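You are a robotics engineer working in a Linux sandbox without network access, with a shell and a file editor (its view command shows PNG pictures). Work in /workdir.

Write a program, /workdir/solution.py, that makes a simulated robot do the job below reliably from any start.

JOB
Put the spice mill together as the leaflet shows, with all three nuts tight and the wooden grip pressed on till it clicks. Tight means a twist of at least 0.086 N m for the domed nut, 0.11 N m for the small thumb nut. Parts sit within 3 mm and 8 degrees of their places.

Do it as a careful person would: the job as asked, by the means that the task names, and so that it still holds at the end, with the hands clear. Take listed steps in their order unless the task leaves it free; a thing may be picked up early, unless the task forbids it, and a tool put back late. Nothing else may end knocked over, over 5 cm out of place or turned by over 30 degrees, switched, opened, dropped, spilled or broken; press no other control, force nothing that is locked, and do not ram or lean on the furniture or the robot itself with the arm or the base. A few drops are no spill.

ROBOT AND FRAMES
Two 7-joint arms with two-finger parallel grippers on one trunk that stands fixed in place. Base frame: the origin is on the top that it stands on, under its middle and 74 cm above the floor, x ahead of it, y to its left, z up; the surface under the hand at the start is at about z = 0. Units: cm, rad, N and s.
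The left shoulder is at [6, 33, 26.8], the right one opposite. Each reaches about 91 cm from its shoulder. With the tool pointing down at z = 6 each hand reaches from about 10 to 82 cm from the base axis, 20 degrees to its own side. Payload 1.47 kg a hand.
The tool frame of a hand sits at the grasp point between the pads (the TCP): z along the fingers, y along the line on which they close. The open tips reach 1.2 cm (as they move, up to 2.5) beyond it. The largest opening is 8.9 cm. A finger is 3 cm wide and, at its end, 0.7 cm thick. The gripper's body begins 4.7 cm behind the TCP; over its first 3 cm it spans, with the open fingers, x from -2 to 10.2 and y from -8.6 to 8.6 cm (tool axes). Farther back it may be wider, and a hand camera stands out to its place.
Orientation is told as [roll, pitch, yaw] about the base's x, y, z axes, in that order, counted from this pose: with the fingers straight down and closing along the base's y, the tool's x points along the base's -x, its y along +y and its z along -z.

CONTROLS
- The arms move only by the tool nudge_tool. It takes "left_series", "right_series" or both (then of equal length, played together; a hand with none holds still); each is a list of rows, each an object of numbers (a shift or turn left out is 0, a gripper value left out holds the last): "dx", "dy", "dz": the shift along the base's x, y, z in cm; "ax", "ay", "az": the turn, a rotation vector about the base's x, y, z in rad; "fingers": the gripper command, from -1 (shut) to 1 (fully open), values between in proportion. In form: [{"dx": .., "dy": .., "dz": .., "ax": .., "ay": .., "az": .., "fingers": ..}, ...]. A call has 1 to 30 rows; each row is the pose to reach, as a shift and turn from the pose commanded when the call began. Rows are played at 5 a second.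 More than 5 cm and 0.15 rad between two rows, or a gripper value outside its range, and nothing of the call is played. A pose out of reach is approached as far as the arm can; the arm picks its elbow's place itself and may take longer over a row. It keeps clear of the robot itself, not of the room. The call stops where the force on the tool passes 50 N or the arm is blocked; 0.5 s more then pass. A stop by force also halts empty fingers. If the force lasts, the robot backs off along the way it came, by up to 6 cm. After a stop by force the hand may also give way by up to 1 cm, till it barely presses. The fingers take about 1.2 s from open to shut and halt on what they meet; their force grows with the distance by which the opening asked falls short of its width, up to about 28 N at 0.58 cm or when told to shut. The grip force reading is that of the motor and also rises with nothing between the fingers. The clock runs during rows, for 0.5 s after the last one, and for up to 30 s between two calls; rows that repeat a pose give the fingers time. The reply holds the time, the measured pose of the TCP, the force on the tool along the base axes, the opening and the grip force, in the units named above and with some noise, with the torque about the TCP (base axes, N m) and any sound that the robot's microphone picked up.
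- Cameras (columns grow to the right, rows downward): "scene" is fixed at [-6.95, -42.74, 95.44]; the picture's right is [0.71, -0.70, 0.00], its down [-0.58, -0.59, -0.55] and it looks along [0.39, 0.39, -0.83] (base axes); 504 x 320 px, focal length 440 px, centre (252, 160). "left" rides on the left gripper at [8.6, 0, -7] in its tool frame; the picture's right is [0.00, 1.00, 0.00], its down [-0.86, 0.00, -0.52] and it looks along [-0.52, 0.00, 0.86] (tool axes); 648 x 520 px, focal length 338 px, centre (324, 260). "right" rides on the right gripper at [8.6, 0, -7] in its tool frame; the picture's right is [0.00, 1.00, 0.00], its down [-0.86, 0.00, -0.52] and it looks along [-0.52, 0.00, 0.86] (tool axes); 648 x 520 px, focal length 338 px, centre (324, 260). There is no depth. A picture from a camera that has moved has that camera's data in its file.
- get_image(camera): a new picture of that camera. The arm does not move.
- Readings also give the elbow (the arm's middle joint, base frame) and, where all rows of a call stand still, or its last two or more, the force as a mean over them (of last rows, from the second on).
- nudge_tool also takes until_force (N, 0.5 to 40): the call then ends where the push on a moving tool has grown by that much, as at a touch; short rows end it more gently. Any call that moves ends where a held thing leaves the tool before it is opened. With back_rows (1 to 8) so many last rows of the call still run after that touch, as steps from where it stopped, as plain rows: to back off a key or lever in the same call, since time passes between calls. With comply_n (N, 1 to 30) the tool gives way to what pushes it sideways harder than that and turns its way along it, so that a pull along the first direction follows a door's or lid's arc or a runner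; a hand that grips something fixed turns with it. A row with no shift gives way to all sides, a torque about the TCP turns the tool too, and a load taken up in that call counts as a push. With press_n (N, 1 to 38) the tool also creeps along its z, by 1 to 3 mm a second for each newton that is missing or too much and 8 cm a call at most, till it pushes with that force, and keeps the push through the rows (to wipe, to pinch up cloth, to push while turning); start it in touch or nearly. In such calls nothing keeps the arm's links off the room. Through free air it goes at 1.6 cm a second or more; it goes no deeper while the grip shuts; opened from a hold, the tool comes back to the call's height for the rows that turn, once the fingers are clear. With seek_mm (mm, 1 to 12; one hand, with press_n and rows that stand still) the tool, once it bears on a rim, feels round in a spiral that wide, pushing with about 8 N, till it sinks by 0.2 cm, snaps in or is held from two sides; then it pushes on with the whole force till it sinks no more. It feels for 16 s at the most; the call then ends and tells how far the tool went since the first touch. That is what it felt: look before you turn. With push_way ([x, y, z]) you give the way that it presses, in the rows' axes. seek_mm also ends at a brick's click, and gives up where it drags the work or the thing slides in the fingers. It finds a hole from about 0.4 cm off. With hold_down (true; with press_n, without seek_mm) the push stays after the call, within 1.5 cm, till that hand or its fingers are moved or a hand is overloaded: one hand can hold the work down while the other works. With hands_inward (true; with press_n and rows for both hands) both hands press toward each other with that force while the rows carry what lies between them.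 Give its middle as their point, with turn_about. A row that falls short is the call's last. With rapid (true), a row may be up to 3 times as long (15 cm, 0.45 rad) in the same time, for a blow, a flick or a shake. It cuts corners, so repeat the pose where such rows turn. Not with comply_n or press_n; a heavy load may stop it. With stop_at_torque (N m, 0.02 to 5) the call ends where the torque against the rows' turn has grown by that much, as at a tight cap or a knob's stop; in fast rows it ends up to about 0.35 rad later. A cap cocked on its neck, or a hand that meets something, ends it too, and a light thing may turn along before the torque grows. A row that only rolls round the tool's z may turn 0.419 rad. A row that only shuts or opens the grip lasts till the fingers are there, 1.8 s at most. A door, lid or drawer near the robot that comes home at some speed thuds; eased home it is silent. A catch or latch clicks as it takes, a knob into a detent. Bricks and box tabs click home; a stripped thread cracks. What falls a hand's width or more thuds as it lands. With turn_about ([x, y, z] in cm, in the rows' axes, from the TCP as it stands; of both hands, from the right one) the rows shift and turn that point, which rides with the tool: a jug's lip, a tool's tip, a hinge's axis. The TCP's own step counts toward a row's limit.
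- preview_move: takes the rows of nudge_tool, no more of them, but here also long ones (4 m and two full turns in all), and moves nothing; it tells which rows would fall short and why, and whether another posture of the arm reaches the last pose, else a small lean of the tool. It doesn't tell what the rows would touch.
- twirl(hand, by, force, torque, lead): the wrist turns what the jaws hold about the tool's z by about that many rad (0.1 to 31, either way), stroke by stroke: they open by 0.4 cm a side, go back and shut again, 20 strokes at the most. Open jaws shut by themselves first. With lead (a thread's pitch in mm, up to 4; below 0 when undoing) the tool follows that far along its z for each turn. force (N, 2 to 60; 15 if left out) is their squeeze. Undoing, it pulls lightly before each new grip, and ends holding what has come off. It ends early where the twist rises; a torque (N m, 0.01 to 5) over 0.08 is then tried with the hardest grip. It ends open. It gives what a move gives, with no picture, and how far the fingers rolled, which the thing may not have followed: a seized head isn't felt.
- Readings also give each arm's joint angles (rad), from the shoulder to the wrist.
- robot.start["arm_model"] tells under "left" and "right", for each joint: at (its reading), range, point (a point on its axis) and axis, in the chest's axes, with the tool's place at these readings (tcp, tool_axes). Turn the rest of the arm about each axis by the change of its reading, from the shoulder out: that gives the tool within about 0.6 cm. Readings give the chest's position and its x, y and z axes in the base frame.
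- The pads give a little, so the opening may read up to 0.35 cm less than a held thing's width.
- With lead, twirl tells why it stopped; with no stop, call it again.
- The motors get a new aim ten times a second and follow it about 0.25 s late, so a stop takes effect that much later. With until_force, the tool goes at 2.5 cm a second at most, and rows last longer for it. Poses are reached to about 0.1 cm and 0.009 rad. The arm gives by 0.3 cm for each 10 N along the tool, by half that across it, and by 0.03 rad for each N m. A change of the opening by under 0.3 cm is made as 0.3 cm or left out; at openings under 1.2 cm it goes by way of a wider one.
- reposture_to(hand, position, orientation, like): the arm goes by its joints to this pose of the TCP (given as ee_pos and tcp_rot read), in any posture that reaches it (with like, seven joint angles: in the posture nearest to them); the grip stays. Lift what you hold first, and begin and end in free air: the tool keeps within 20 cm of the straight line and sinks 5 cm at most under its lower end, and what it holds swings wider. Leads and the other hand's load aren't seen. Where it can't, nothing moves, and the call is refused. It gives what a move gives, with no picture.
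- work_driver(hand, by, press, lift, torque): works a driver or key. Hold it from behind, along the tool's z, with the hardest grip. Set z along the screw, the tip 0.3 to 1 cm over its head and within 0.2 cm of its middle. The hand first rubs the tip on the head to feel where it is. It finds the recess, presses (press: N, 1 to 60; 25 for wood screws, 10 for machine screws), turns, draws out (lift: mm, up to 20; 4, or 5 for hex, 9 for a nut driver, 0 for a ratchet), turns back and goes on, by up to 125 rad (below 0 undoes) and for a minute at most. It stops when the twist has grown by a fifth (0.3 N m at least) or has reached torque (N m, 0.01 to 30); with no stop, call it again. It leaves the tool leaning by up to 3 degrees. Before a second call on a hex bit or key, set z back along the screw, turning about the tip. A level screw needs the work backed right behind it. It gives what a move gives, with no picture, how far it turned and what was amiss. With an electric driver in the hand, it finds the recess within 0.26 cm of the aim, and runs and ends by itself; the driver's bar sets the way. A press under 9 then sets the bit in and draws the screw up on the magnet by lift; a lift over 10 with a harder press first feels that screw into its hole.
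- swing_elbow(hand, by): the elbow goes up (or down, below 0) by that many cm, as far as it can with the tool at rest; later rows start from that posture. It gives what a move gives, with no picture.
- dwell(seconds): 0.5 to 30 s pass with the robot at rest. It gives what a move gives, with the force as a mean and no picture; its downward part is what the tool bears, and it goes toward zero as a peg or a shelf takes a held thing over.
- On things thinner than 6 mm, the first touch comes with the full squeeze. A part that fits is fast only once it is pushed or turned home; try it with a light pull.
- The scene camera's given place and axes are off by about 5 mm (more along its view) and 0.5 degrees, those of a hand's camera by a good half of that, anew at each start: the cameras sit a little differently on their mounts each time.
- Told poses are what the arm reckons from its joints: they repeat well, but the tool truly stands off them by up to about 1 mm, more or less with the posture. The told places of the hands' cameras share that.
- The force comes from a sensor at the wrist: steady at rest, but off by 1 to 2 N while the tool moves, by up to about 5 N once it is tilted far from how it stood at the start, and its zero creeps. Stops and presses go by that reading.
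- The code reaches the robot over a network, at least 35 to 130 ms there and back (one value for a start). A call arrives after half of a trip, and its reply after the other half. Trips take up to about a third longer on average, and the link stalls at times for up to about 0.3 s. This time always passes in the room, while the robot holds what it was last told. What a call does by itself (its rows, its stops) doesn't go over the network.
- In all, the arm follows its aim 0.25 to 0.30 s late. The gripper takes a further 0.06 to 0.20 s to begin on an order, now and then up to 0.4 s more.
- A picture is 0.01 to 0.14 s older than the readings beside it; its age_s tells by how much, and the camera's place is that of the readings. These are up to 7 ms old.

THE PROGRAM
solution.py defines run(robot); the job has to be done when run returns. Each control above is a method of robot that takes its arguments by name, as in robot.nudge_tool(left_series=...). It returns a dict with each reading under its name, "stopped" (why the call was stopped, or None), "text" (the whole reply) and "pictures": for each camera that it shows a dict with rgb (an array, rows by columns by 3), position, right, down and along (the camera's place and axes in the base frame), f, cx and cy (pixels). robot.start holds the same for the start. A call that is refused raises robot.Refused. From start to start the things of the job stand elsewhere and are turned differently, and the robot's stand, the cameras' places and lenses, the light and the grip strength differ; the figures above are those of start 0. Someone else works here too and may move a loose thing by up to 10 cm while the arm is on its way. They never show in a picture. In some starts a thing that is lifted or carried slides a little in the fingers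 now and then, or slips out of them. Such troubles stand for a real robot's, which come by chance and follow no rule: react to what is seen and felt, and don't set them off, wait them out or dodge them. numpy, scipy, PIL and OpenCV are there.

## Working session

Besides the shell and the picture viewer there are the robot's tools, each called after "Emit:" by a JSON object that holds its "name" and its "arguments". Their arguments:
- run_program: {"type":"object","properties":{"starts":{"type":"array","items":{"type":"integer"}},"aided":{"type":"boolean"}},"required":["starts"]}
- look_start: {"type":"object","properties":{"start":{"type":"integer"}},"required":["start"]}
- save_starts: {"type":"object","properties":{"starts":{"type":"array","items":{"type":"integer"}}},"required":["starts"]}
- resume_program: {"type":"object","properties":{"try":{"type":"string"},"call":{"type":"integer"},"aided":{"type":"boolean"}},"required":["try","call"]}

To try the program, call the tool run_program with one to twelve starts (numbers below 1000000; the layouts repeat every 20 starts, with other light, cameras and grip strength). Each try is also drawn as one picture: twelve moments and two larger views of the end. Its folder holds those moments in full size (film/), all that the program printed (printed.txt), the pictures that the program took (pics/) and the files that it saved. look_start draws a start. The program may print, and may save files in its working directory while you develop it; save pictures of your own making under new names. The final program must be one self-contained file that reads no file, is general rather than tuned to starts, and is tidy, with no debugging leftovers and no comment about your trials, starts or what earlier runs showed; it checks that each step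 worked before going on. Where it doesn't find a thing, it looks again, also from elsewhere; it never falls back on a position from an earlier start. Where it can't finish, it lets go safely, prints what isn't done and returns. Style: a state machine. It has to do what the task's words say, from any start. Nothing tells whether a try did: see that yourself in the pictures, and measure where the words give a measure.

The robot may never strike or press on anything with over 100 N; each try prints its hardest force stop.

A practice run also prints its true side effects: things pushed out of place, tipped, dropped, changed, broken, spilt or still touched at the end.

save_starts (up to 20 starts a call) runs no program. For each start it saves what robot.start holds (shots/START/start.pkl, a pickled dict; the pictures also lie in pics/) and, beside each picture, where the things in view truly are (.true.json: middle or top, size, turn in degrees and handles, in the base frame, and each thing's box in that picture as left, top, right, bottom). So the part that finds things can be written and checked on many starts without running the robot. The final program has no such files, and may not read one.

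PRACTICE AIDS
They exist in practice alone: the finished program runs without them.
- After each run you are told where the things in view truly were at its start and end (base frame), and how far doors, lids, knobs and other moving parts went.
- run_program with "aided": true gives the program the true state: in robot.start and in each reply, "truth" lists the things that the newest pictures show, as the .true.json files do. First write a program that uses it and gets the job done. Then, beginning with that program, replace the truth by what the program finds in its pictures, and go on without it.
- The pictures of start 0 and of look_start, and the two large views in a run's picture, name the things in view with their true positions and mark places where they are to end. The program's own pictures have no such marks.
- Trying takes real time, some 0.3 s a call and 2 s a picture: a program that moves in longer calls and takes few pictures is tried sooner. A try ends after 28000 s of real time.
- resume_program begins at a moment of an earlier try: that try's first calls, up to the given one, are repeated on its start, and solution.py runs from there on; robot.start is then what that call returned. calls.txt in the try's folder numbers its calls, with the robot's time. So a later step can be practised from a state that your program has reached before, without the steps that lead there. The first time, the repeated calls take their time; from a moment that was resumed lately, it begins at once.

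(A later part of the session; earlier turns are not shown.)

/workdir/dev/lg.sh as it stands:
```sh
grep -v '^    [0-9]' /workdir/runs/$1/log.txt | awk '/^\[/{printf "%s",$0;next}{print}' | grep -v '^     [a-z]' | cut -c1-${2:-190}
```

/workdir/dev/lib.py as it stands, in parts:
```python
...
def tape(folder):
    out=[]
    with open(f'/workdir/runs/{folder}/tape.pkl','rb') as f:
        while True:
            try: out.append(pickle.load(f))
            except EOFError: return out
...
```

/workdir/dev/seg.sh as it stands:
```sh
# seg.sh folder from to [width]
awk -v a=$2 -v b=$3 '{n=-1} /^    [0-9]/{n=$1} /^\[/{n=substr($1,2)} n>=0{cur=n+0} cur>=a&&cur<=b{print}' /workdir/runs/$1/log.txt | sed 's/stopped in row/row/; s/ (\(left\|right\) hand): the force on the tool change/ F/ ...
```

```bash
cd /workdir; bash dev/seg.sh 032_start106 237 257 190 | cut -c1-170; for s in 107 108; do echo == $s; awk '/SLIDE_IN drawer/{f=1} f{print} /^  =>/{f=0}' runs/032_start$s/log.txt | grep -v ' pic ' | sed 's/stopped in row/row/; s/ (\(left\|right\) hand): the force.*//; s/until_force/uf/; s/^    //; s/ r [-0-9.,]* w / w /' | cut -c1-130; done
```

```text
237 l 3  p 23.71,13.36,4.78 r 0.00,-0.19,-3.10 w 5.60 F 0.6,0.1,-0.3 Tz -0.010
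  => LINE_UP cpu 0.2 drawer at [26.17 13.46  3.45] tilt 0 yaw 2 | err [-1.23  0.06  0.75] tilt 5 yaw 2
[237 406s] LINE_UP drawer
238 l 3  p 23.66,13.12,4.75 r 0.00,-0.20,-3.11 w 5.60 F 0.2,0.0,-0.5 Tz 0.000
239 l 1 uf=3 p 23.75,13.29,4.73 r 0.00,-0.20,-3.10 w 5.60 F 0.3,0.2,-0.3 Tz 0.000
242 l 4  p 23.92,13.20,5.08 r 0.00,-0.34,-3.10 w 5.60 F 0.5,0.0,0.0 Tz -0.010
245 l 3  p 23.77,13.23,4.93 r 0.00,-0.31,-3.11 w 5.60 F 0.6,0.1,-0.2 Tz -0.010
  => SLIDE_IN cpu 1.4 drawer at [26.15 13.32  3.35] tilt 0 yaw 2 | err [-0.05  0.02 -0.35] tilt 3 yaw 2
[245 413s] SLIDE_IN drawer
246 l 3  p 23.83,13.25,5.25 r 0.00,-0.31,-3.11 w 5.60 F 0.4,0.0,-0.5 Tz -0.010
247 l 15 uf=3 p 24.86,13.30,5.24 r 0.00,-0.31,-3.11 w 5.60 F 0.5,0.0,-0.3 Tz -0.010 STOP row 10 Fd
248 l 9 press_n=1.5 p 24.93,13.12,5.10 r 0.00,-0.31,-3.11 w 5.60 F -1.8,-1.1,-0.1 Tz -0.030
249 l 9 press_n=1.5 p 25.01,13.39,4.89 r 0.00,-0.31,-3.11 w 5.60 F -0.9,-0.7,-0.1 Tz -0.040
250 l 9 press_n=1.5 p 25.06,13.25,4.69 r 0.00,-0.31,-3.11 w 5.60 F -2.0,-1.1,-0.2 Tz -0.030
251 l 9 press_n=1.5 p 25.09,13.27,4.51 r 0.00,-0.29,-3.11 w 5.60 F 0.7,1.3,2.7 Tz -0.010
252 l 9 press_n=1.5 p 25.17,13.29,4.33 r 0.00,-0.28,-3.10 w 5.60 F -2.7,1.3,7.3 Tz 0.170
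253 l 9 press_n=1.5 p 25.19,13.23,4.17 r 0.00,-0.26,-3.10 w 5.60 F -1.6,2.4,11.8 Tz 0.160
256 l 4  p 23.94,13.41,3.91 r -0.01,-0.30,-3.11 w 5.60 F 0.9,0.2,-0.4 Tz -0.010 STOP row 4 (left hand): the force on the tool passed i
  => TROUBLE the left hand was stopped: row 4 (left hand): the force on the tool passed its limit at 50 N (the readings are from after the stop); the commanded pose is no
[256 433s] RECOVER drawer
  => SET_DOWN cpu 2.3 drawer at [26.33 13.51  2.34] tilt 0 yaw 2 | err [-1.17  0.21 -0.66] tilt 3 yaw 2
[256 433s] SET_DOWN drawer
257 r reposture_to  p 40.36,-31.28,26.68 r -0.22,-0.14,2.03 w 0.00 F 0.2,0.1,0.1 Tz 0.030
== 107
[86 198s] SLIDE_IN drawer
87 l 3  p 20.04,2.96,4.40 w 5.61 F 0.1,0.1,-0.6 Tz 0.000
88 l 16 uf=3 p 21.11,2.99,4.41 w 5.61 F -0.6,-0.1,-0.4 Tz -0.030 STOP row 10
89 l 9 press_n=2.4 p 21.17,2.97,4.30 w 5.61 F -1.8,-1.1,-0.8 Tz -0.120
90 l 9 press_n=2.4 p 21.41,3.04,3.90 w 5.61 F 0.1,-0.3,-0.8 Tz 0.000
91 l 9 press_n=2.4 p 22.00,2.98,3.80 w 5.61 F 0.1,0.0,-0.2 Tz -0.010
92 l 7 uf=5 p 23.29,3.01,3.83 w 5.61 F -0.1,0.3,0.1 Tz 0.000 STOP row 7
93 l 7 uf=5 p 23.41,2.96,3.87 w 5.61 F 1.6,-0.5,-0.2 Tz -0.010 STOP row 3
94 l 7 uf=5 p 23.46,2.98,3.88 w 5.61 F 1.0,0.5,0.5 Tz 0.020 STOP row 3
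95 l 7 uf=5 p 23.52,2.99,3.87 w 5.61 F 1.4,-0.4,0.4 Tz -0.020 STOP row 3
96 l 7 uf=5 p 23.57,2.98,3.90 w 5.61 F 1.3,0.0,0.6 Tz 0.030 STOP row 3
97 l 7 uf=5 p 23.57,2.99,3.90 w 5.61 F 0.2,0.1,0.3 Tz 0.000 STOP row 3
98 l 7 uf=5 p 23.69,3.00,3.93 w 5.61 F 0.2,0.4,-0.1 Tz 0.030 STOP row 4
101 l 6  p 20.10,3.05,3.83 w 5.61 F 0.2,0.0,-0.3 Tz 0.010
102 l 3  p 20.04,3.02,4.57 w 5.61 F 0.1,0.3,-0.6 Tz 0.000
  => LINE_UP cpu 0.2 drawer at [22.68  2.86  3.4 ] tilt 0 yaw -1 | err [-3.72 -0.14  0.8 ] tilt 4 yaw -1
[110 230s] SLIDE_IN drawer
111 l 3  p 20.29,3.19,4.93 w 5.61 F 0.0,-0.1,-0.6 Tz -0.010
112 l 15 uf=3 p 21.22,3.14,4.87 w 5.61 F -0.3,0.2,-0.2 Tz 0.010 STOP row 9
113 l 9 press_n=2.4 p 21.30,3.09,4.72 w 5.61 F -2.2,-0.6,-0.5 Tz -0.010
114 l 9 press_n=2.4 p 21.35,3.19,4.47 w 5.61 F -1.6,-0.4,-1.0 Tz -0.070
115 l 9 press_n=2.4 p 21.43,3.09,4.20 w 5.61 F -1.4,-1.0,-0.8 Tz -0.120
116 l 9 press_n=2.4 p 21.47,3.13,4.04 w 5.61 F -1.5,-0.5,-0.3 Tz -0.100
117 l 9 press_n=2.4 p 21.71,3.10,3.76 w 5.61 F 0.3,0.0,-0.3 Tz 0.000
118 l 9 press_n=2.4 p 22.27,3.18,3.59 w 5.61 F -0.1,-0.5,0.2 Tz -0.010
119 l 7 uf=5 p 22.94,3.12,3.61 w 5.61 F -0.7,0.7,2.4 Tz -0.030 STOP row 6
120 l 7 uf=5 p 22.97,3.13,3.63 w 5.61 F 1.0,-1.2,-0.4 Tz -0.070 STOP row 3
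121 l 7 uf=5 p 23.00,3.15,3.63 w 5.61 F 0.7,-0.7,0.2 Tz -0.060 STOP row 3
122 l 7 uf=5 p 23.02,3.15,3.63 w 5.61 F 0.6,-0.8,-0.2 Tz -0.090 STOP row 3
123 l 7 uf=5 p 23.03,3.14,3.64 w 5.61 F 0.5,0.4,0.7 Tz 0.000 STOP row 3
124 l 7 uf=5 p 23.06,3.15,3.67 w 5.61 F 0.8,0.0,0.3 Tz -0.030 STOP row 3
125 l 7 uf=5 p 23.09,3.14,3.67 w 5.61 F 0.9,-0.3,-0.2 Tz -0.050 STOP row 3
128 l 5  p 20.29,3.22,3.54 w 5.61 F 0.2,-0.1,-0.5 Tz 0.000
129 l 3  p 20.23,3.13,4.51 w 5.61 F 0.0,0.0,-0.6 Tz 0.000
  => TROUBLE the drawer does not go in cpu 0.2 drawer at [22.85  2.99  3.33] tilt 0 yaw -1 | err [-2.95 -0.11  0.83] tilt 5 yaw -1
[145 286s] SLIDE_IN drawer
146 l 3  p 20.67,3.32,4.80 w 5.61 F 0.1,-0.1,-0.3 Tz -0.010
147 l 15 uf=3 p 22.83,3.24,4.80 w 5.61 F 0.0,-0.3,-0.5 Tz -0.010
148 l 7 uf=5 p 24.21,3.23,4.78 w 5.61 F -0.4,0.4,-2.4 Tz 0.030
149 l 7 uf=5 p 25.28,3.21,4.70 w 5.61 F 1.2,0.0,-4.1 Tz 0.070 STOP row 7
150 l 7 uf=5 p 26.48,3.10,4.61 w 5.61 F -0.7,-1.1,-4.4 Tz -0.030
151 l 6 uf=5 p 27.55,3.12,4.54 w 5.61 F 0.0,-0.1,-0.7 Tz -0.010
154 l 2  p 27.52,3.13,4.54 w 6.84 F 0.0,-0.1,-0.1 Tz 0.000
155 l 4  p 27.54,3.11,8.60 w 6.84 F 0.4,-0.1,-0.3 Tz -0.010
  => PUSH_HOME cpu 0.2 drawer at [29.98  3.    3.  ] tilt 0 yaw -2 | err [-0.02 -0.1   0.  ] tilt 2 yaw -1
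== 108
[56 120s] SLIDE_IN drawer
57 l 3  p 17.09,0.37,4.65 w 5.61 F -0.2,-0.2,-0.1 Tz 0.010
58 l 15 uf=3 p 17.92,0.37,4.62 w 5.61 F -0.8,-0.3,-0.4 Tz 0.000 STOP row 8
59 l 9 press_n=2.3 p 17.94,0.27,4.46 w 5.61 F -1.9,-0.9,-0.4 Tz -0.040
60 l 9 press_n=2.3 p 18.26,0.39,4.19 w 5.61 F -0.1,-0.1,-0.1 Tz 0.030
61 l 9 press_n=2.3 p 18.66,0.35,4.05 w 5.61 F -0.2,-0.3,0.4 Tz 0.000
62 l 9 press_n=2.3 p 18.90,0.34,3.78 w 5.61 F -0.7,-0.1,0.4 Tz 0.010
63 l 7 uf=5 p 20.31,0.36,3.82 w 5.61 F -0.2,0.2,0.9 Tz 0.020
64 l 7 uf=5 p 20.78,0.29,3.86 w 5.61 F -0.1,0.0,0.6 Tz 0.030 STOP row 5
65 l 7 uf=5 p 20.75,0.29,3.86 w 5.61 F -0.1,-0.3,0.6 Tz 0.010 STOP row 3
66 l 7 uf=5 p 20.76,0.33,3.86 w 5.61 F 0.0,0.1,0.2 Tz 0.030 STOP row 3
67 l 7 uf=5 p 21.09,0.28,3.89 w 5.61 F -0.5,-0.2,0.2 Tz 0.020 STOP row 4
68 l 7 uf=5 p 21.09,0.32,3.88 w 5.61 F 0.4,0.3,0.6 Tz 0.040 STOP row 2
69 l 7 uf=5 p 21.11,0.29,3.88 w 5.61 F -0.2,-0.2,0.0 Tz 0.010 STOP row 2
72 l 7  p 17.10,0.38,3.76 w 5.61 F 0.3,0.0,0.0 Tz 0.020
73 l 4  p 17.09,0.35,4.75 w 5.61 F -0.7,0.1,-0.5 Tz 0.020
  => LINE_UP cpu 0.2 drawer at [19.53  0.27  3.35] tilt 0 yaw -1 | err [-4.17  0.07  0.65] tilt 3 yaw -1
[81 152s] SLIDE_IN drawer
82 l 3  p 17.11,0.26,5.04 w 5.61 F -0.6,0.3,-0.4 Tz 0.020
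83 l 15 uf=3 p 18.06,0.27,5.06 w 5.61 F -0.5,-0.2,0.0 Tz 0.000 STOP row 9
84 l 9 press_n=2.3 p 18.10,0.18,4.86 w 5.61 F -2.4,-1.1,-0.6 Tz -0.100
85 l 9 press_n=2.3 p 18.13,0.21,4.58 w 5.61 F -1.9,-0.5,0.1 Tz -0.050
86 l 9 press_n=2.3 p 18.15,0.23,4.38 w 5.61 F -2.2,-0.8,-0.1 Tz -0.080
87 l 9 press_n=2.3 p 18.19,0.22,4.19 w 5.61 F -2.4,-0.9,-0.2 Tz -0.050
88 l 9 press_n=2.3 p 18.23,0.22,3.95 w 5.61 F -1.8,-0.5,0.2 Tz -0.030
89 l 9 press_n=2.3 p 18.51,0.18,3.79 w 5.61 F -0.9,0.0,-0.3 Tz 0.030
92 l 4  p 17.16,0.26,3.77 w 5.61 F -0.7,-0.1,0.1 Tz 0.020
93 l 3  p 17.17,0.29,4.72 w 5.61 F -0.4,-0.2,0.1 Tz 0.010
  => TROUBLE the drawer does not go in cpu 0.2 drawer at [19.65  0.31  3.39] tilt 0 yaw -1 | err [-1.45  0.21  0.79] tilt 4 yaw -1
[106 195s] SLIDE_IN drawer
107 l 3  p 17.23,0.16,4.53 w 5.61 F -0.4,-0.3,-0.3 Tz 0.020
108 l 15 uf=3 p 18.18,0.13,4.52 w 5.61 F -1.3,-0.3,-0.1 Tz -0.010 STOP row 9
109 l 9 press_n=2.4 p 18.21,0.08,4.42 w 5.61 F -1.8,-0.4,0.1 Tz -0.060
110 l 9 press_n=2.4 p 18.25,0.13,4.15 w 5.61 F -2.4,-0.8,0.2 Tz -0.100
111 l 9 press_n=2.4 p 18.28,0.16,3.91 w 5.61 F -2.2,-1.1,0.1 Tz -0.100
112 l 9 press_n=2.4 p 18.54,0.13,3.72 w 5.61 F -0.4,-0.1,-0.2 Tz 0.020
115 l 4  p 17.21,0.15,3.72 w 5.61 F -0.7,-0.1,-0.1 Tz 0.010
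116 l 3  p 17.26,0.22,4.69 w 5.61 F -0.4,-0.4,-0.5 Tz 0.000
  => LINE_UP cpu 0.2 drawer at [19.76  0.24  3.37] tilt 0 yaw -0 | err [-1.34  0.14  0.87] tilt 4 yaw 0
[121 215s] SLIDE_IN drawer
122 l 3  p 17.35,0.00,5.06 w 5.61 F -0.6,-0.2,-0.3 Tz 0.010
123 l 15 uf=3 p 18.21,0.02,5.05 w 5.61 F -1.2,-0.3,0.0 Tz -0.030 STOP row 9
124 l 9 press_n=2.4 p 18.24,-0.02,4.91 w 5.61 F -2.4,-0.3,-0.2 Tz 0.040
125 l 9 press_n=2.4 p 18.29,-0.02,4.58 w 5.61 F -4.2,0.3,0.0 Tz 0.130
126 l 9 press_n=2.4 p 18.32,0.03,4.46 w 5.61 F -2.6,-0.6,0.2 Tz 0.010
127 l 9 press_n=2.4 p 18.33,0.05,4.18 w 5.61 F -2.4,-0.6,0.2 Tz 0.010
128 l 9 press_n=2.4 p 18.36,0.01,4.03 w 5.61 F -1.6,0.2,-0.5 Tz 0.040
129 l 9 press_n=2.4 p 18.70,0.07,3.75 w 5.61 F -0.1,1.0,0.2 Tz 0.110
132 l 4  p 17.35,0.12,3.66 w 5.61 F -0.3,0.1,0.0 Tz 0.020
133 l 3  p 17.35,-0.07,4.73 w 5.61 F -0.7,0.2,-0.2 Tz 0.020
  => TROUBLE the drawer does not go in cpu 0.2 drawer at [19.81 -0.05  3.37] tilt 0 yaw -1 | err [-1.49 -0.05  0.77] tilt 4 yaw 0
[167 300s] SLIDE_IN drawer
168 l 3  p 17.28,0.15,4.83 w 5.61 F -0.5,-0.3,-0.2 Tz 0.020
169 l 15 uf=3 p 18.31,0.17,4.76 w 5.61 F -1.5,0.1,-0.3 Tz 0.030 STOP row 10
170 l 9 press_n=2.8 p 18.35,0.00,4.61 w 5.61 F -2.9,-0.9,0.0 Tz 0.010
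171 l 9 press_n=2.8 p 18.68,0.18,4.40 w 5.61 F -0.4,0.1,-0.2 Tz 0.020
172 l 9 press_n=2.8 p 19.09,0.14,4.19 w 5.61 F -0.7,0.3,0.8 Tz 0.010
173 l 7 uf=5 p 20.42,0.14,4.24 w 5.61 F -0.5,0.1,-0.5 Tz 0.010
174 l 7 uf=5 p 21.73,0.22,4.17 w 5.61 F -0.8,0.1,0.6 Tz 0.020
175 l 7 uf=5 p 23.03,0.14,4.22 w 5.61 F -0.4,0.0,-0.4 Tz 0.020
176 l 6 uf=5 p 24.11,0.14,4.18 w 5.61 F -0.7,-0.2,0.7 Tz 0.000
179 l 2  p 24.11,0.14,4.18 w 6.83 F -0.4,0.2,0.3 Tz 0.020
180 l 4  p 24.04,0.18,8.23 w 6.83 F -0.4,-0.1,0.0 Tz 0.010
  => PUSH_HOME cpu 0.2 drawer at [26.66  0.1   2.64] tilt 0 yaw -0 | err [ 0.06  0.   -0.16] tilt 1 yaw 0
```

```bash
cd /workdir; ls runs/032_start106/pics | sed -n 1,400p | awk 'NR>50 && NR<75' | tr '\n' ' '; cat dev/t_show.py; cat dev/lib.py | head -90
```

```text
094_right.json 094_right.png 1030_left.json 1030_left.png 1031_right.json 1031_right.png 1037_left.json 1037_left.png 1039_left.json 1039_left.png 1041_left.json 1041_left.png 1048_right.json 1048_right.png 1059_left.json 1059_left.png 1060_right.json 1060_right.png 1063_left.json 1063_left.png 1064_right.json 1064_right.png 1074_left.json 1074_left.png """overlay the part (as in the snapshot or given by truth) on pictures: folder from to name"""
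from lib import *
folder,a,b=sys.argv[1],int(sys.argv[2]),int(sys.argv[3])
job=job_at(folder,a); ims=[]
for n in pics_in(job,a,b):
    v=view_at(job,n); ims.append(cv2.resize(v.rgb[:,:,::-1],(486,390))); cv2.putText(ims[-1],str(n),(5,20),0,0.7,(0,0,255),2)
while len(ims)%3: ims.append(ims[0]*0)
cv2.imwrite('/workdir/m1.png',np.vstack([np.hstack(ims[k:k+3]) for k in range(0,len(ims),3)]))
import sys,time,pickle,json,glob; sys.path.insert(0,'/workdir/dev')
import build
exec(compile(build.source(),'/workdir/dev/sol.py','exec')); open('/workdir/dev/sol.py','w').write(build.source())
from data import survey as survey_data
from mont import mont
np.set_printoptions(precision=2,suppress=True,linewidth=200)
cv2.setNumThreads(1)
TRUE={'spice mill box':'box','spice drawer':'drawer','mill spindle':'spindle','cone burr':'cone','ring burr':'ring','red hopper':'hopper','hopper cover':'cover','spacer collar':'collar','iron crank':'crank','crank washer':'washer','small thumb nut':'thumb nut','domed nut':'domed nut','wooden crank grip':'grip','spice mill leaflet':'leaflet','burr board':'board','crank board':'board'}
def overlay(view,things,size=360,margin=1.25,dots=True,focus=None):
    if not isinstance(things,list): things=[things]
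    uv=view.project(focus if isinstance(focus,np.ndarray) else (focus or things[0]).skin)
    c=(uv.min(0)+uv.max(0))/2; s=size/((uv.max(0)-uv.min(0)).max()*margin)
    M=np.array([[-s,0,size/2+s*c[0]],[0,-s,size/2+s*c[1]]])
    im=cv2.warpAffine(view.rgb,M,(size,size),flags=cv2.INTER_CUBIC)[:,:,::-1].copy()
    if dots:
        for th in things:
            P,uv,n,l,co=outline(th,view)
            for p,e in zip(uv@M[:,:2].T+M[:,2],co):
                cv2.circle(im,tuple(np.round(p*16).astype(int)),14,(0,255,0) if e else (255,0,255),-1,cv2.LINE_AA,4)
    return im
def loadpic(f):
    p=json.load(open(f[:-4]+'.json')); p['rgb']=cv2.imread(f)[:,:,::-1].copy(); return p
S0=pickle.load(open('/workdir/shots/0/start.pkl','rb'))
CH={s:Chain(S0,s) for s in('left','right')}
def screens(l,side):
    out=[]
    for s in CH:
        R=from_angles(l[s+'_tcp_rot']); p=np.array(l[s+'_ee_pos']); w=l[s+'_grip_width']
        fb=finger_blocks(w); pb=palm_blocks(w); lb=CH[s].link_blocks(np.array(l[s+'_joint angles']))
        if s==side: out+=[Blocks(fb+pb[-4:],R,p,0.05),Blocks(lb[:2])]
        else: out+=[Blocks(fb+pb,R,p),Blocks(lb)]
    return out
def err(tr,kind,th):
    t=min((t for t in tr if TRUE.get(t['name'])==kind),key=lambda t:np.linalg.norm(np.array(t['centre'][:2])-th.middle[:2]))
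    return np.linalg.norm(np.array(t['centre'])-th.middle),t['tilt']
def tape(folder):
    out=[]
    with open(f'/workdir/runs/{folder}/tape.pkl','rb') as f:
        while True:
            try: out.append(pickle.load(f))
            except EOFError: return out
_dbg=open('/workdir/src/debug.py').read(); exec(_dbg[:_dbg.index('class Recorder')].replace('TRUE = ','_T = ')); exec(_dbg[_dbg.index('def compare'):_dbg.index('def instrument')])
class Replay:
    """plays a try's replies back"""
    class Refused(Exception): pass
    def __init__(s,folder,n):
        s.folder=folder; s.T={e[0]:e for e in tape(folder)}; s.n=n; s.start=S0; s.truth=[]
        fs=sorted(glob.glob(f'/workdir/runs/{folder}/pics/*.png'),key=lambda f:int(f.split('/')[-1].split('_')[0])); s.files=dict(zip([k for k in s.T if s.T[k][1]=='get_image'][::-1],fs[::-1]))
    def reply(s,n):
        r=dict(s.T[n][3])
        if s.T[n][1]=='get_image':
            side=s.T[n][2]['camera']; f=s.files[n]; assert side in f
            r['pictures']={side:{**r['pictures'][side],'rgb':cv2.imread(f)[:,:,::-1].copy()}}; s.truth=r.get('truth') or s.truth
        return r
    def __getattr__(s,ctl):
        def call(**a):
            s.n+=1
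            if s.n not in s.T or s.T[s.n][1]!=ctl: raise EOFError(f'diverged at {s.n}')
            if 'refused' in s.T[s.n][3]: raise s.Refused(s.T[s.n][3]['refused'])
            return s.reply(s.n)
        return call
def job_at(folder,n):
    k=max(k for k in (int(f.split('_')[-1][:-4]) for f in glob.glob(f'/workdir/runs/{folder}/snap_*.pkl')) if k<=n)
    job=Job(Replay(folder,k)); restore(job,pickle.load(open(f'/workdir/runs/{folder}/snap_{k}.pkl','rb'))); return job
def view_at(job,n):
    r=job.rig.robot; k=n
    while r.T[k][1]=='get_image' or 'refused' in r.T[k][3]: k-=1
    job.rig.reply=r.T[k][3]
    for h in job.rig.hands: h.read()
    r.n=n-1; return (job.left if r.T[n][2]['camera']=='left' else job.right).picture()
def pics_in(job,a,b): return [n for n in range(a,b+1) if job.rig.robot.T[n][1]=='get_image']
```

```bash
cd /workdir/dev; export OMP_NUM_THREADS=1 OPENBLAS_NUM_THREADS=1; python t_show.py 032_start106 240 255 2>&1 | tail -3; python - <<'E'
import pickle
f=open('/workdir/runs/032_start106/tape.pkl','rb')
while True:
    e=pickle.load(f)
    if e[0] in (253,256): print(e[0],[{k:round(v,2) for k,v in r.items()} for r in e[2]['left_series']][-4:], e[3]['text'][:700])
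    if e[0]>256: break
E
```

```text
253 [{'dx': 0.01, 'dy': -0.21, 'dz': -0.33, 'ax': 0.0, 'ay': 0.0, 'az': 0.0}, {'dx': 0.01, 'dy': -0.3, 'dz': -0.33, 'ax': 0.0, 'ay': 0.0, 'az': 0.0}, {'dx': 0.01, 'dy': -0.21, 'dz': -0.33, 'ax': 0.0, 'ay': 0.0, 'az': 0.0}, {'dx': 0.0, 'dy': 0.0, 'dz': -0.33, 'ax': 0.0, 'ay': 0.0, 'az': 0.0}] clock: 431.4
left_ee_pos: [25.19, 13.23, 4.17]
left_tcp_rot: [0.004, -0.263, -3.102]
left_ft_force: [-1.6, 2.4, 11.8]
left_ft_torque: [0.18, -1.1, 0.16]
left_grip_width: 5.6
left_gripper_force: 26.8
left_joint angles: [0.822, -0.106, -0.127, 2.766, 0.26, 0.693, 0.52]
left_elbow: [7.9, 31.91, 56.5]
right_ee_pos: [29.01, 0.2, 20.73]
right_tcp_rot: [0.0, -0.428, 1.744]
right_ft_force: [0.4, -0.1, 0.3]
right_ft_torque: [0.01, 0.06, 0.05]
right_grip_width: 0.0
right_gripper_force: 22.8
right_joint angles: [0.944, -0.367, -0.108, 2.567, 0.454, 0.721, 1.927]
right_elbow: [3.08, -37.91, 56.01]
left joints allow a turn about the tool's z of: [3.491, -2.618]
chest position: [0.0, -0.0, 26.8]
chest axe
256 [{'dx': -0.71, 'dy': -0.03, 'dz': 0.0, 'ax': 0.0, 'ay': 0.0, 'az': 0.0}, {'dx': -1.42, 'dy': -0.05, 'dz': 0.0, 'ax': 0.0, 'ay': 0.0, 'az': 0.0}, {'dx': -1.42, 'dy': -0.05, 'dz': 0.0, 'ax': 0.0, 'ay': 0.0, 'az': 0.0}, {'dx': -1.42, 'dy': -0.05, 'dz': 0.0, 'ax': 0.0, 'ay': 0.0, 'az': 0.0}] clock: 433.0
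left_ee_pos: [23.94, 13.41, 3.91]
left_tcp_rot: [-0.005, -0.302, -3.107]
left_ft_force: [0.9, 0.2, -0.4]
left_mean force: [-49.37, 32.2, 112.9]
left_ft_torque: [-0.03, 0.15, -0.01]
left_grip_width: 5.6
left_gripper_force: 26.6
left_joint angles: [0.829, -0.103, -0.122, 2.773, 0.284, 0.719, 0.504]
left_elbow: [7.9, 31.8, 56.5]
right_ee_pos: [29.0, 0.21, 20.73]
right_tcp_rot: [0.0, -0.426, 1.743]
right_ft_force: [0.2, 0.1, 0.4]
right_mean force: [0.55, 0.13, 0.29]
right_ft_torque: [-0.01, 0.02, 0.03]
right_grip_width: 0.0
right_gripper_force: 22.8
right_joint angles: [0.944, -0.367, -0.108, 2.566, 0.454, 0.721, 1.927]
right_elbow: [3.08, -37.91, 56.01]
left joints allow a turn abo
```

View /workdir/m1.png

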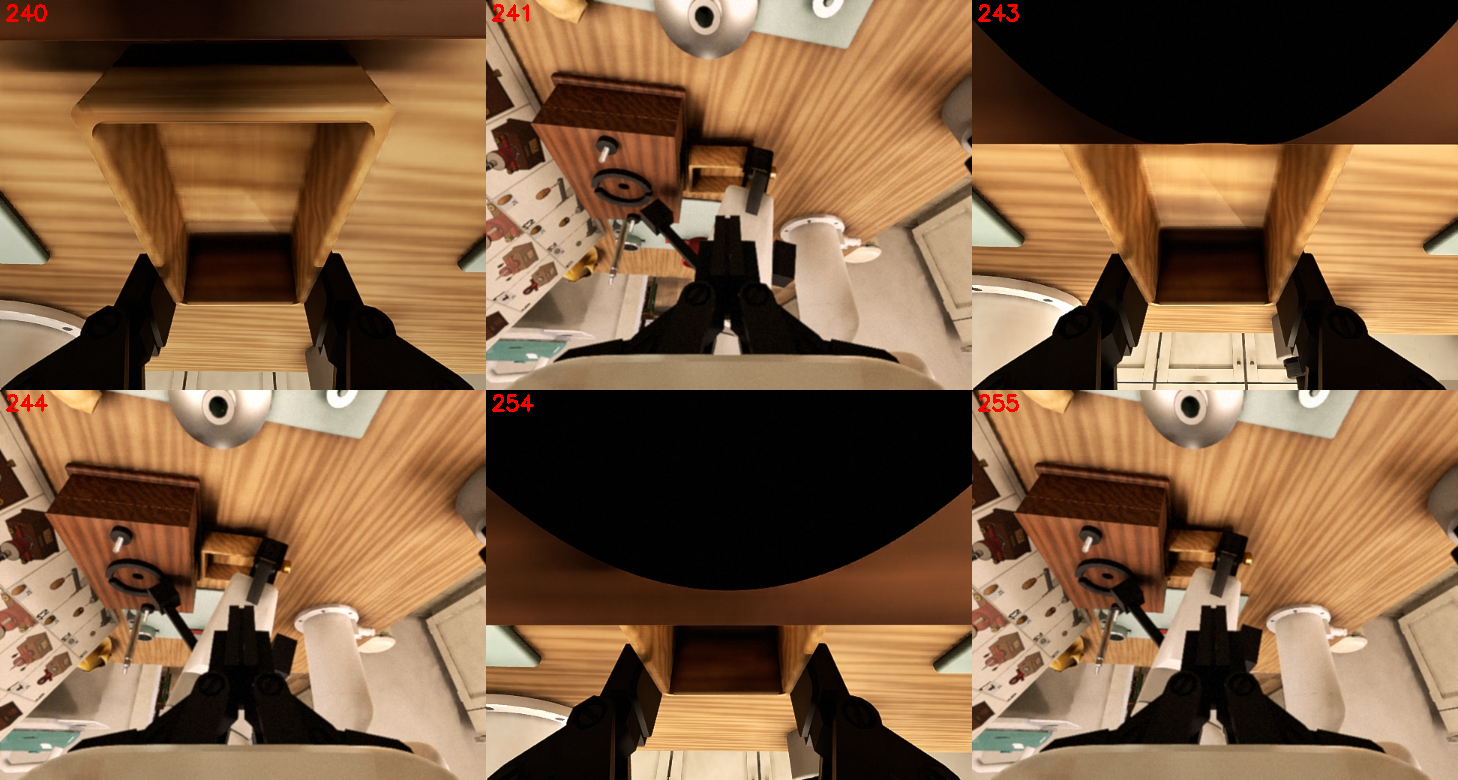

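```bash
cd /workdir; sed -n 32,46p runs/032_start114/log.txt | cut -c1-150; bash dev/lg.sh 032_start114 170 | tail -32; echo; bash dev/lg.sh 032_start108 170 | grep -n "thumb" | head -22
```

```text
     box at [36.1   2.82  4.76] tilt 0 yaw 4 | err [ 0.1   0.12 -0.04] tilt 0 yaw 4
     hopper at [28.09 32.11  3.53] tilt 0 yaw 90 | err [0.09 0.11 0.23] tilt 0 yaw 90
     drawer at [25.68 20.65  2.4 ] tilt 0 yaw 0 | err [0.08 0.15 0.  ] tilt 0 yaw 0
     cover at [ 33.01 -27.98   2.1 ] tilt 0 yaw -8 | err [ 0.01  0.02 -0.  ] tilt 0 yaw 0
     crank at [ 40.64 -19.45   2.1 ] tilt 0 yaw -25 | err [0.04 0.05 0.1 ] tilt 0 yaw 65
     spindle at [41.64 19.43  7.44] tilt 0 yaw 0 | err [0.14 0.13 0.04] tilt 0 yaw 0
     washer at [ 22.5  -14.92   1.98] tilt 0 yaw -0 | err [ 0.    0.08 -0.02] tilt 0 yaw 0
     ring at [41.59 33.61  1.95] tilt 1 yaw -1 | err [0.09 0.11 0.15] tilt 0 yaw 0
     cone at [36.53 18.32  1.8 ] tilt 0 yaw 14 | err [ 0.13  0.12 -0.  ] tilt 0 yaw 135
     collar at [ 31.71 -20.83   1.45] tilt 22 yaw 5 | err [-2.09 -9.83  0.35] tilt 32 yaw 16
     domed nut at [ 17.84 -38.36   1.61] tilt 32 yaw -18 | err [-13.86 -17.56  -0.29] tilt 0 yaw -48
     left thumb nut at [ 14.42 -23.55   1.07] tilt 178 yaw 17 | err [-0.08  0.05  0.07] tilt 180 yaw 225
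     right thumb nut at [47.41 19.32  1.66] tilt 103 yaw 173 | err [32.91 42.92  0.66] tilt 180 yaw 225
     grip at [ 39.14 -37.5    1.37] tilt 88 yaw 62 | err [ 0.04 -0.    0.07] tilt 88 yaw -14
[29 44s] SQUARE_BOX 
[217 441s] FIND hopper  => CHOOSE cpu 2.1 hopper at [27.97 32.07  3.3 ] tilt 0 yaw 91 | err [-0.03  0.07 -0.  ] tilt 0 yaw 90
[224 452s] CHOOSE hopper  => GRASP cpu 1.9 left seat True cost 1.5 x 0.0 lean 0.00 aside 0 depth 0.4 open 8.9 drop 0.00
[224 452s] GRASP hopper  => CARRY cpu 0.1 hopper at [28.09 32.1   6.85] tilt 0 yaw 91 | err [0.09 0.1  3.55] tilt 0 yaw 90
[231 472s] CARRY hopper  => LINE_UP cpu 1.9 hopper at [35.92  3.43 22.71] tilt 0 yaw -179 | err [-0.08  0.13  0.01] tilt 0 yaw 181
[238 484s] LINE_UP hopper  => INSERT cpu 1.2 hopper at [36.04  2.92 18.26] tilt 0 yaw -178 | err [-0.16  0.12  0.06] tilt 0 yaw 182
[243 492s] INSERT hopper  => LINE_UP cpu 0.0 hopper at [36.    3.01 12.63] tilt 0 yaw -178 | err [-0.2   0.21 -5.57] tilt 0 yaw 182
[245 501s] LINE_UP hopper  => INSERT cpu 1.1 hopper at [35.99  2.98 12.62] tilt 0 yaw -178 | err [-0.11  0.28  0.12] tilt 0 yaw 182
[250 506s] INSERT hopper  => RELEASE cpu 0.0 hopper at [36.02  3.   10.44] tilt 0 yaw -178 | err [-0.08  0.3  -2.06] tilt 0 yaw 182
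[251 510s] RELEASE hopper  => CHECK cpu 0.0 hopper at [35.98  3.04 10.48] tilt 0 yaw -178 | err [-0.12  0.34 -2.02] tilt 0 yaw 182
[256 517s] CHECK hopper  => NEXT_PART cpu 0.5 hopper at [36.01  2.94 10.51] tilt 0 yaw -178 | err [-0.09  0.04  0.01] tilt 0 yaw 181
[259 520s] NEXT_PART hopper  => FIND cpu 0.0
[259 520s] FIND right thumb nut  => SEARCH cpu 0.8 right thumb nut: unknown
[266 532s] SEARCH right thumb nut  => FIND cpu 2.9 right thumb nut at [48.29 18.37  2.25] tilt 100 yaw 110 | err [30.49 56.77  1.25] tilt 0 yaw 163
[274 544s] FIND right thumb nut  => SEARCH cpu 0.8 right thumb nut: unknown
[278 550s] SEARCH right thumb nut  => FIND cpu 3.5 right thumb nut at [47.77 19.77  1.19] tilt 94 yaw -163 | err [29.97 58.17  0.19] tilt 0 yaw 163
[286 564s] FIND right thumb nut  => SEARCH cpu 0.7 right thumb nut: unknown
[290 573s] SEARCH right thumb nut  => FIND cpu 3.5 right thumb nut at [47.62 20.26  1.34] tilt 84 yaw -34 | err [29.82 58.66  0.34] tilt 0 yaw 163
[298 584s] FIND right thumb nut  => SEARCH cpu 0.9 right thumb nut: unknown
[302 591s] SEARCH right thumb nut  => FIND cpu 3.5 right thumb nut at [47.6  17.16  0.95] tilt 96 yaw 124 | err [ 2.980e+01  5.556e+01 -5.000e-02] tilt 0 yaw 163
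[310 608s] FIND right thumb nut  => SEARCH cpu 0.9 right thumb nut: unknown
[314 616s] SEARCH right thumb nut  => FIND cpu 3.3 right thumb nut at [47.68 20.84  1.74] tilt 77 yaw -19 | err [29.88 59.24  0.74] tilt 0 yaw 163
[322 630s] FIND right thumb nut  => SEARCH cpu 0.8 right thumb nut: unknown
[326 638s] SEARCH right thumb nut  => FIND cpu 3.4 right thumb nut at [47.52 17.58  0.96] tilt 94 yaw -126 | err [ 2.972e+01  5.598e+01 -4.000e-02] tilt 0 yaw 163
[334 649s] FIND right thumb nut  => SEARCH cpu 0.9 right thumb nut: unknown
[340 662s] SEARCH right thumb nut  => FIND cpu 3.3 right thumb nut at [47.68 21.39  1.64] tilt 77 yaw 56 | err [33.18 44.99  0.64] tilt 180 yaw 225
[348 674s] FIND right thumb nut  => SEARCH cpu 0.8 right thumb nut: unknown
[352 681s] SEARCH right thumb nut  => FIND cpu 3.0 right thumb nut at [48.66 24.46  1.95] tilt 97 yaw 138 | err [30.86 62.86  0.95] tilt 0 yaw 163
[360 696s] FIND right thumb nut  => SEARCH cpu 0.8 right thumb nut: unknown
[364 702s] SEARCH right thumb nut  => FIND cpu 3.2 right thumb nut at [48.5  24.86  2.12] tilt 97 yaw 112 | err [30.7  63.26  1.12] tilt 0 yaw 163
[372 714s] FIND right thumb nut  => SEARCH cpu 0.8 right thumb nut: unknown
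[376 721s] SEARCH right thumb nut  => FIND cpu 3.1 right thumb nut at [47.5  23.6   1.77] tilt 86 yaw -34 | err [29.7  62.    0.77] tilt 0 yaw 163
[384 735s] FIND right thumb nut  => SEARCH cpu 0.7 right thumb nut: unknown

73:[384 719s] FIND right thumb nut  => CHOOSE cpu 3.7 right thumb nut at [ 15.99 -27.2    1.68] tilt 2 yaw -38 | err [-0.01  0.   -0.12] tilt 0 yaw 11
74:[394 734s] CHOOSE right thumb nut  => GRASP cpu 6.2 right seat False cost 2.3 x 0.0 lean -0.39 aside 0 depth 0.6 open 3.9 drop 0.00
75:[394 734s] GRASP right thumb nut  => SET_DOWN cpu 0.1 right thumb nut at [ 16.05 -27.19   5.14] tilt 2 yaw -38 | err [0.05 0.01 3.34] tilt 0 yaw 11
76:[401 755s] SET_DOWN right thumb nut  => FIND cpu 0.1 right thumb nut at [19. -4.  1.] tilt 0 yaw 30 | err [ 5.3 18.  -0.8] tilt 0 yaw -86
77:[408 773s] FIND right thumb nut  => CHOOSE cpu 2.2 right thumb nut at [19.06 -3.89  1.  ] tilt 0 yaw 117 | err [ 0.06  0.01 -0.  ] tilt 0 yaw 77
78:[425 806s] CHOOSE right thumb nut  => GRASP cpu 0.1 left seat True cost 0.2 x 0.0 lean 0.00 aside 0 depth 0.6 open 3.9 drop 0.00
79:[425 806s] GRASP right thumb nut  => CARRY cpu 0.2 right thumb nut at [18.95 -3.94  4.5 ] tilt 0 yaw 118 | err [-0.05 -0.04  3.5 ] tilt 0 yaw 77
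80:[438 833s] CARRY right thumb nut  => TROUBLE the right thumb nut slipped out cpu 0.0 right thumb nut at [18.96 -3.84 19.26] tilt 0 yaw 118 | err [-0.04  0.06 18.26] tilt 
81:[439 834s] RECOVER right thumb nut  => FIND cpu 0.0 right thumb nut at [18.96 -3.84 19.26] tilt 0 yaw 118 | err [-0.04  0.06 18.26] tilt 0 yaw 77
82:[441 838s] FIND right thumb nut  => SEARCH cpu 2.4 right thumb nut: unknown
83:[453 861s] SEARCH right thumb nut  => FIND cpu 3.5 right thumb nut at [10.84  1.    1.07] tilt 66 yaw 7 | err [-0.16  0.2   0.07] tilt 67 yaw 116
84:[461 870s] FIND right thumb nut  => CHOOSE cpu 2.7 right thumb nut at [10.84  0.9   1.04] tilt 67 yaw 109 | err [-0.16  0.1   0.04] tilt 67 yaw 116
85:[467 882s] CHOOSE right thumb nut  => TROUBLE no way to grasp the right thumb nut cpu 2.9 right thumb nut at [10.84  0.9   1.04] tilt 67 yaw 109 | err [-0.16  0.1   0.04]
86:[467 882s] RECOVER right thumb nut  => FIND cpu 0.0 right thumb nut at [10.84  0.9   1.04] tilt 67 yaw 109 | err [-0.16  0.1   0.04] tilt 67 yaw 116
87:[469 890s] FIND right thumb nut  => CHOOSE cpu 3.4 right thumb nut at [10.83  0.87  1.02] tilt 68 yaw 111 | err [-0.17  0.07  0.02] tilt 67 yaw 116
88:[476 898s] CHOOSE right thumb nut  => TROUBLE no way to grasp the right thumb nut cpu 2.9 right thumb nut at [10.83  0.87  1.02] tilt 68 yaw 111 | err [-0.17  0.07  0.02]
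89:[476 898s] RECOVER right thumb nut  => FIND cpu 0.0 right thumb nut at [10.83  0.87  1.02] tilt 68 yaw 111 | err [-0.17  0.07  0.02] tilt 67 yaw 116
90:[478 907s] FIND right thumb nut  => CHOOSE cpu 3.1 right thumb nut at [10.84  0.89  0.99] tilt 69 yaw 111 | err [-0.16  0.09 -0.01] tilt 67 yaw 116
91:[485 915s] CHOOSE right thumb nut  => TROUBLE no way to grasp the right thumb nut cpu 2.5 right thumb nut at [10.84  0.89  0.99] tilt 69 yaw 111 | err [-0.16  0.09 -0.01]
92:[485 915s] RECOVER right thumb nut  => FIND cpu 0.0 right thumb nut at [10.84  0.89  0.99] tilt 69 yaw 111 | err [-0.16  0.09 -0.01] tilt 67 yaw 116
93:[487 923s] FIND right thumb nut  => CHOOSE cpu 2.5 right thumb nut at [10.82  0.89  0.99] tilt 69 yaw 111 | err [-0.18  0.09 -0.01] tilt 67 yaw 116
94:[494 931s] CHOOSE right thumb nut  => TROUBLE no way to grasp the right thumb nut cpu 2.2 right thumb nut at [10.82  0.89  0.99] tilt 69 yaw 111 | err [-0.18  0.09 -0.01]
```

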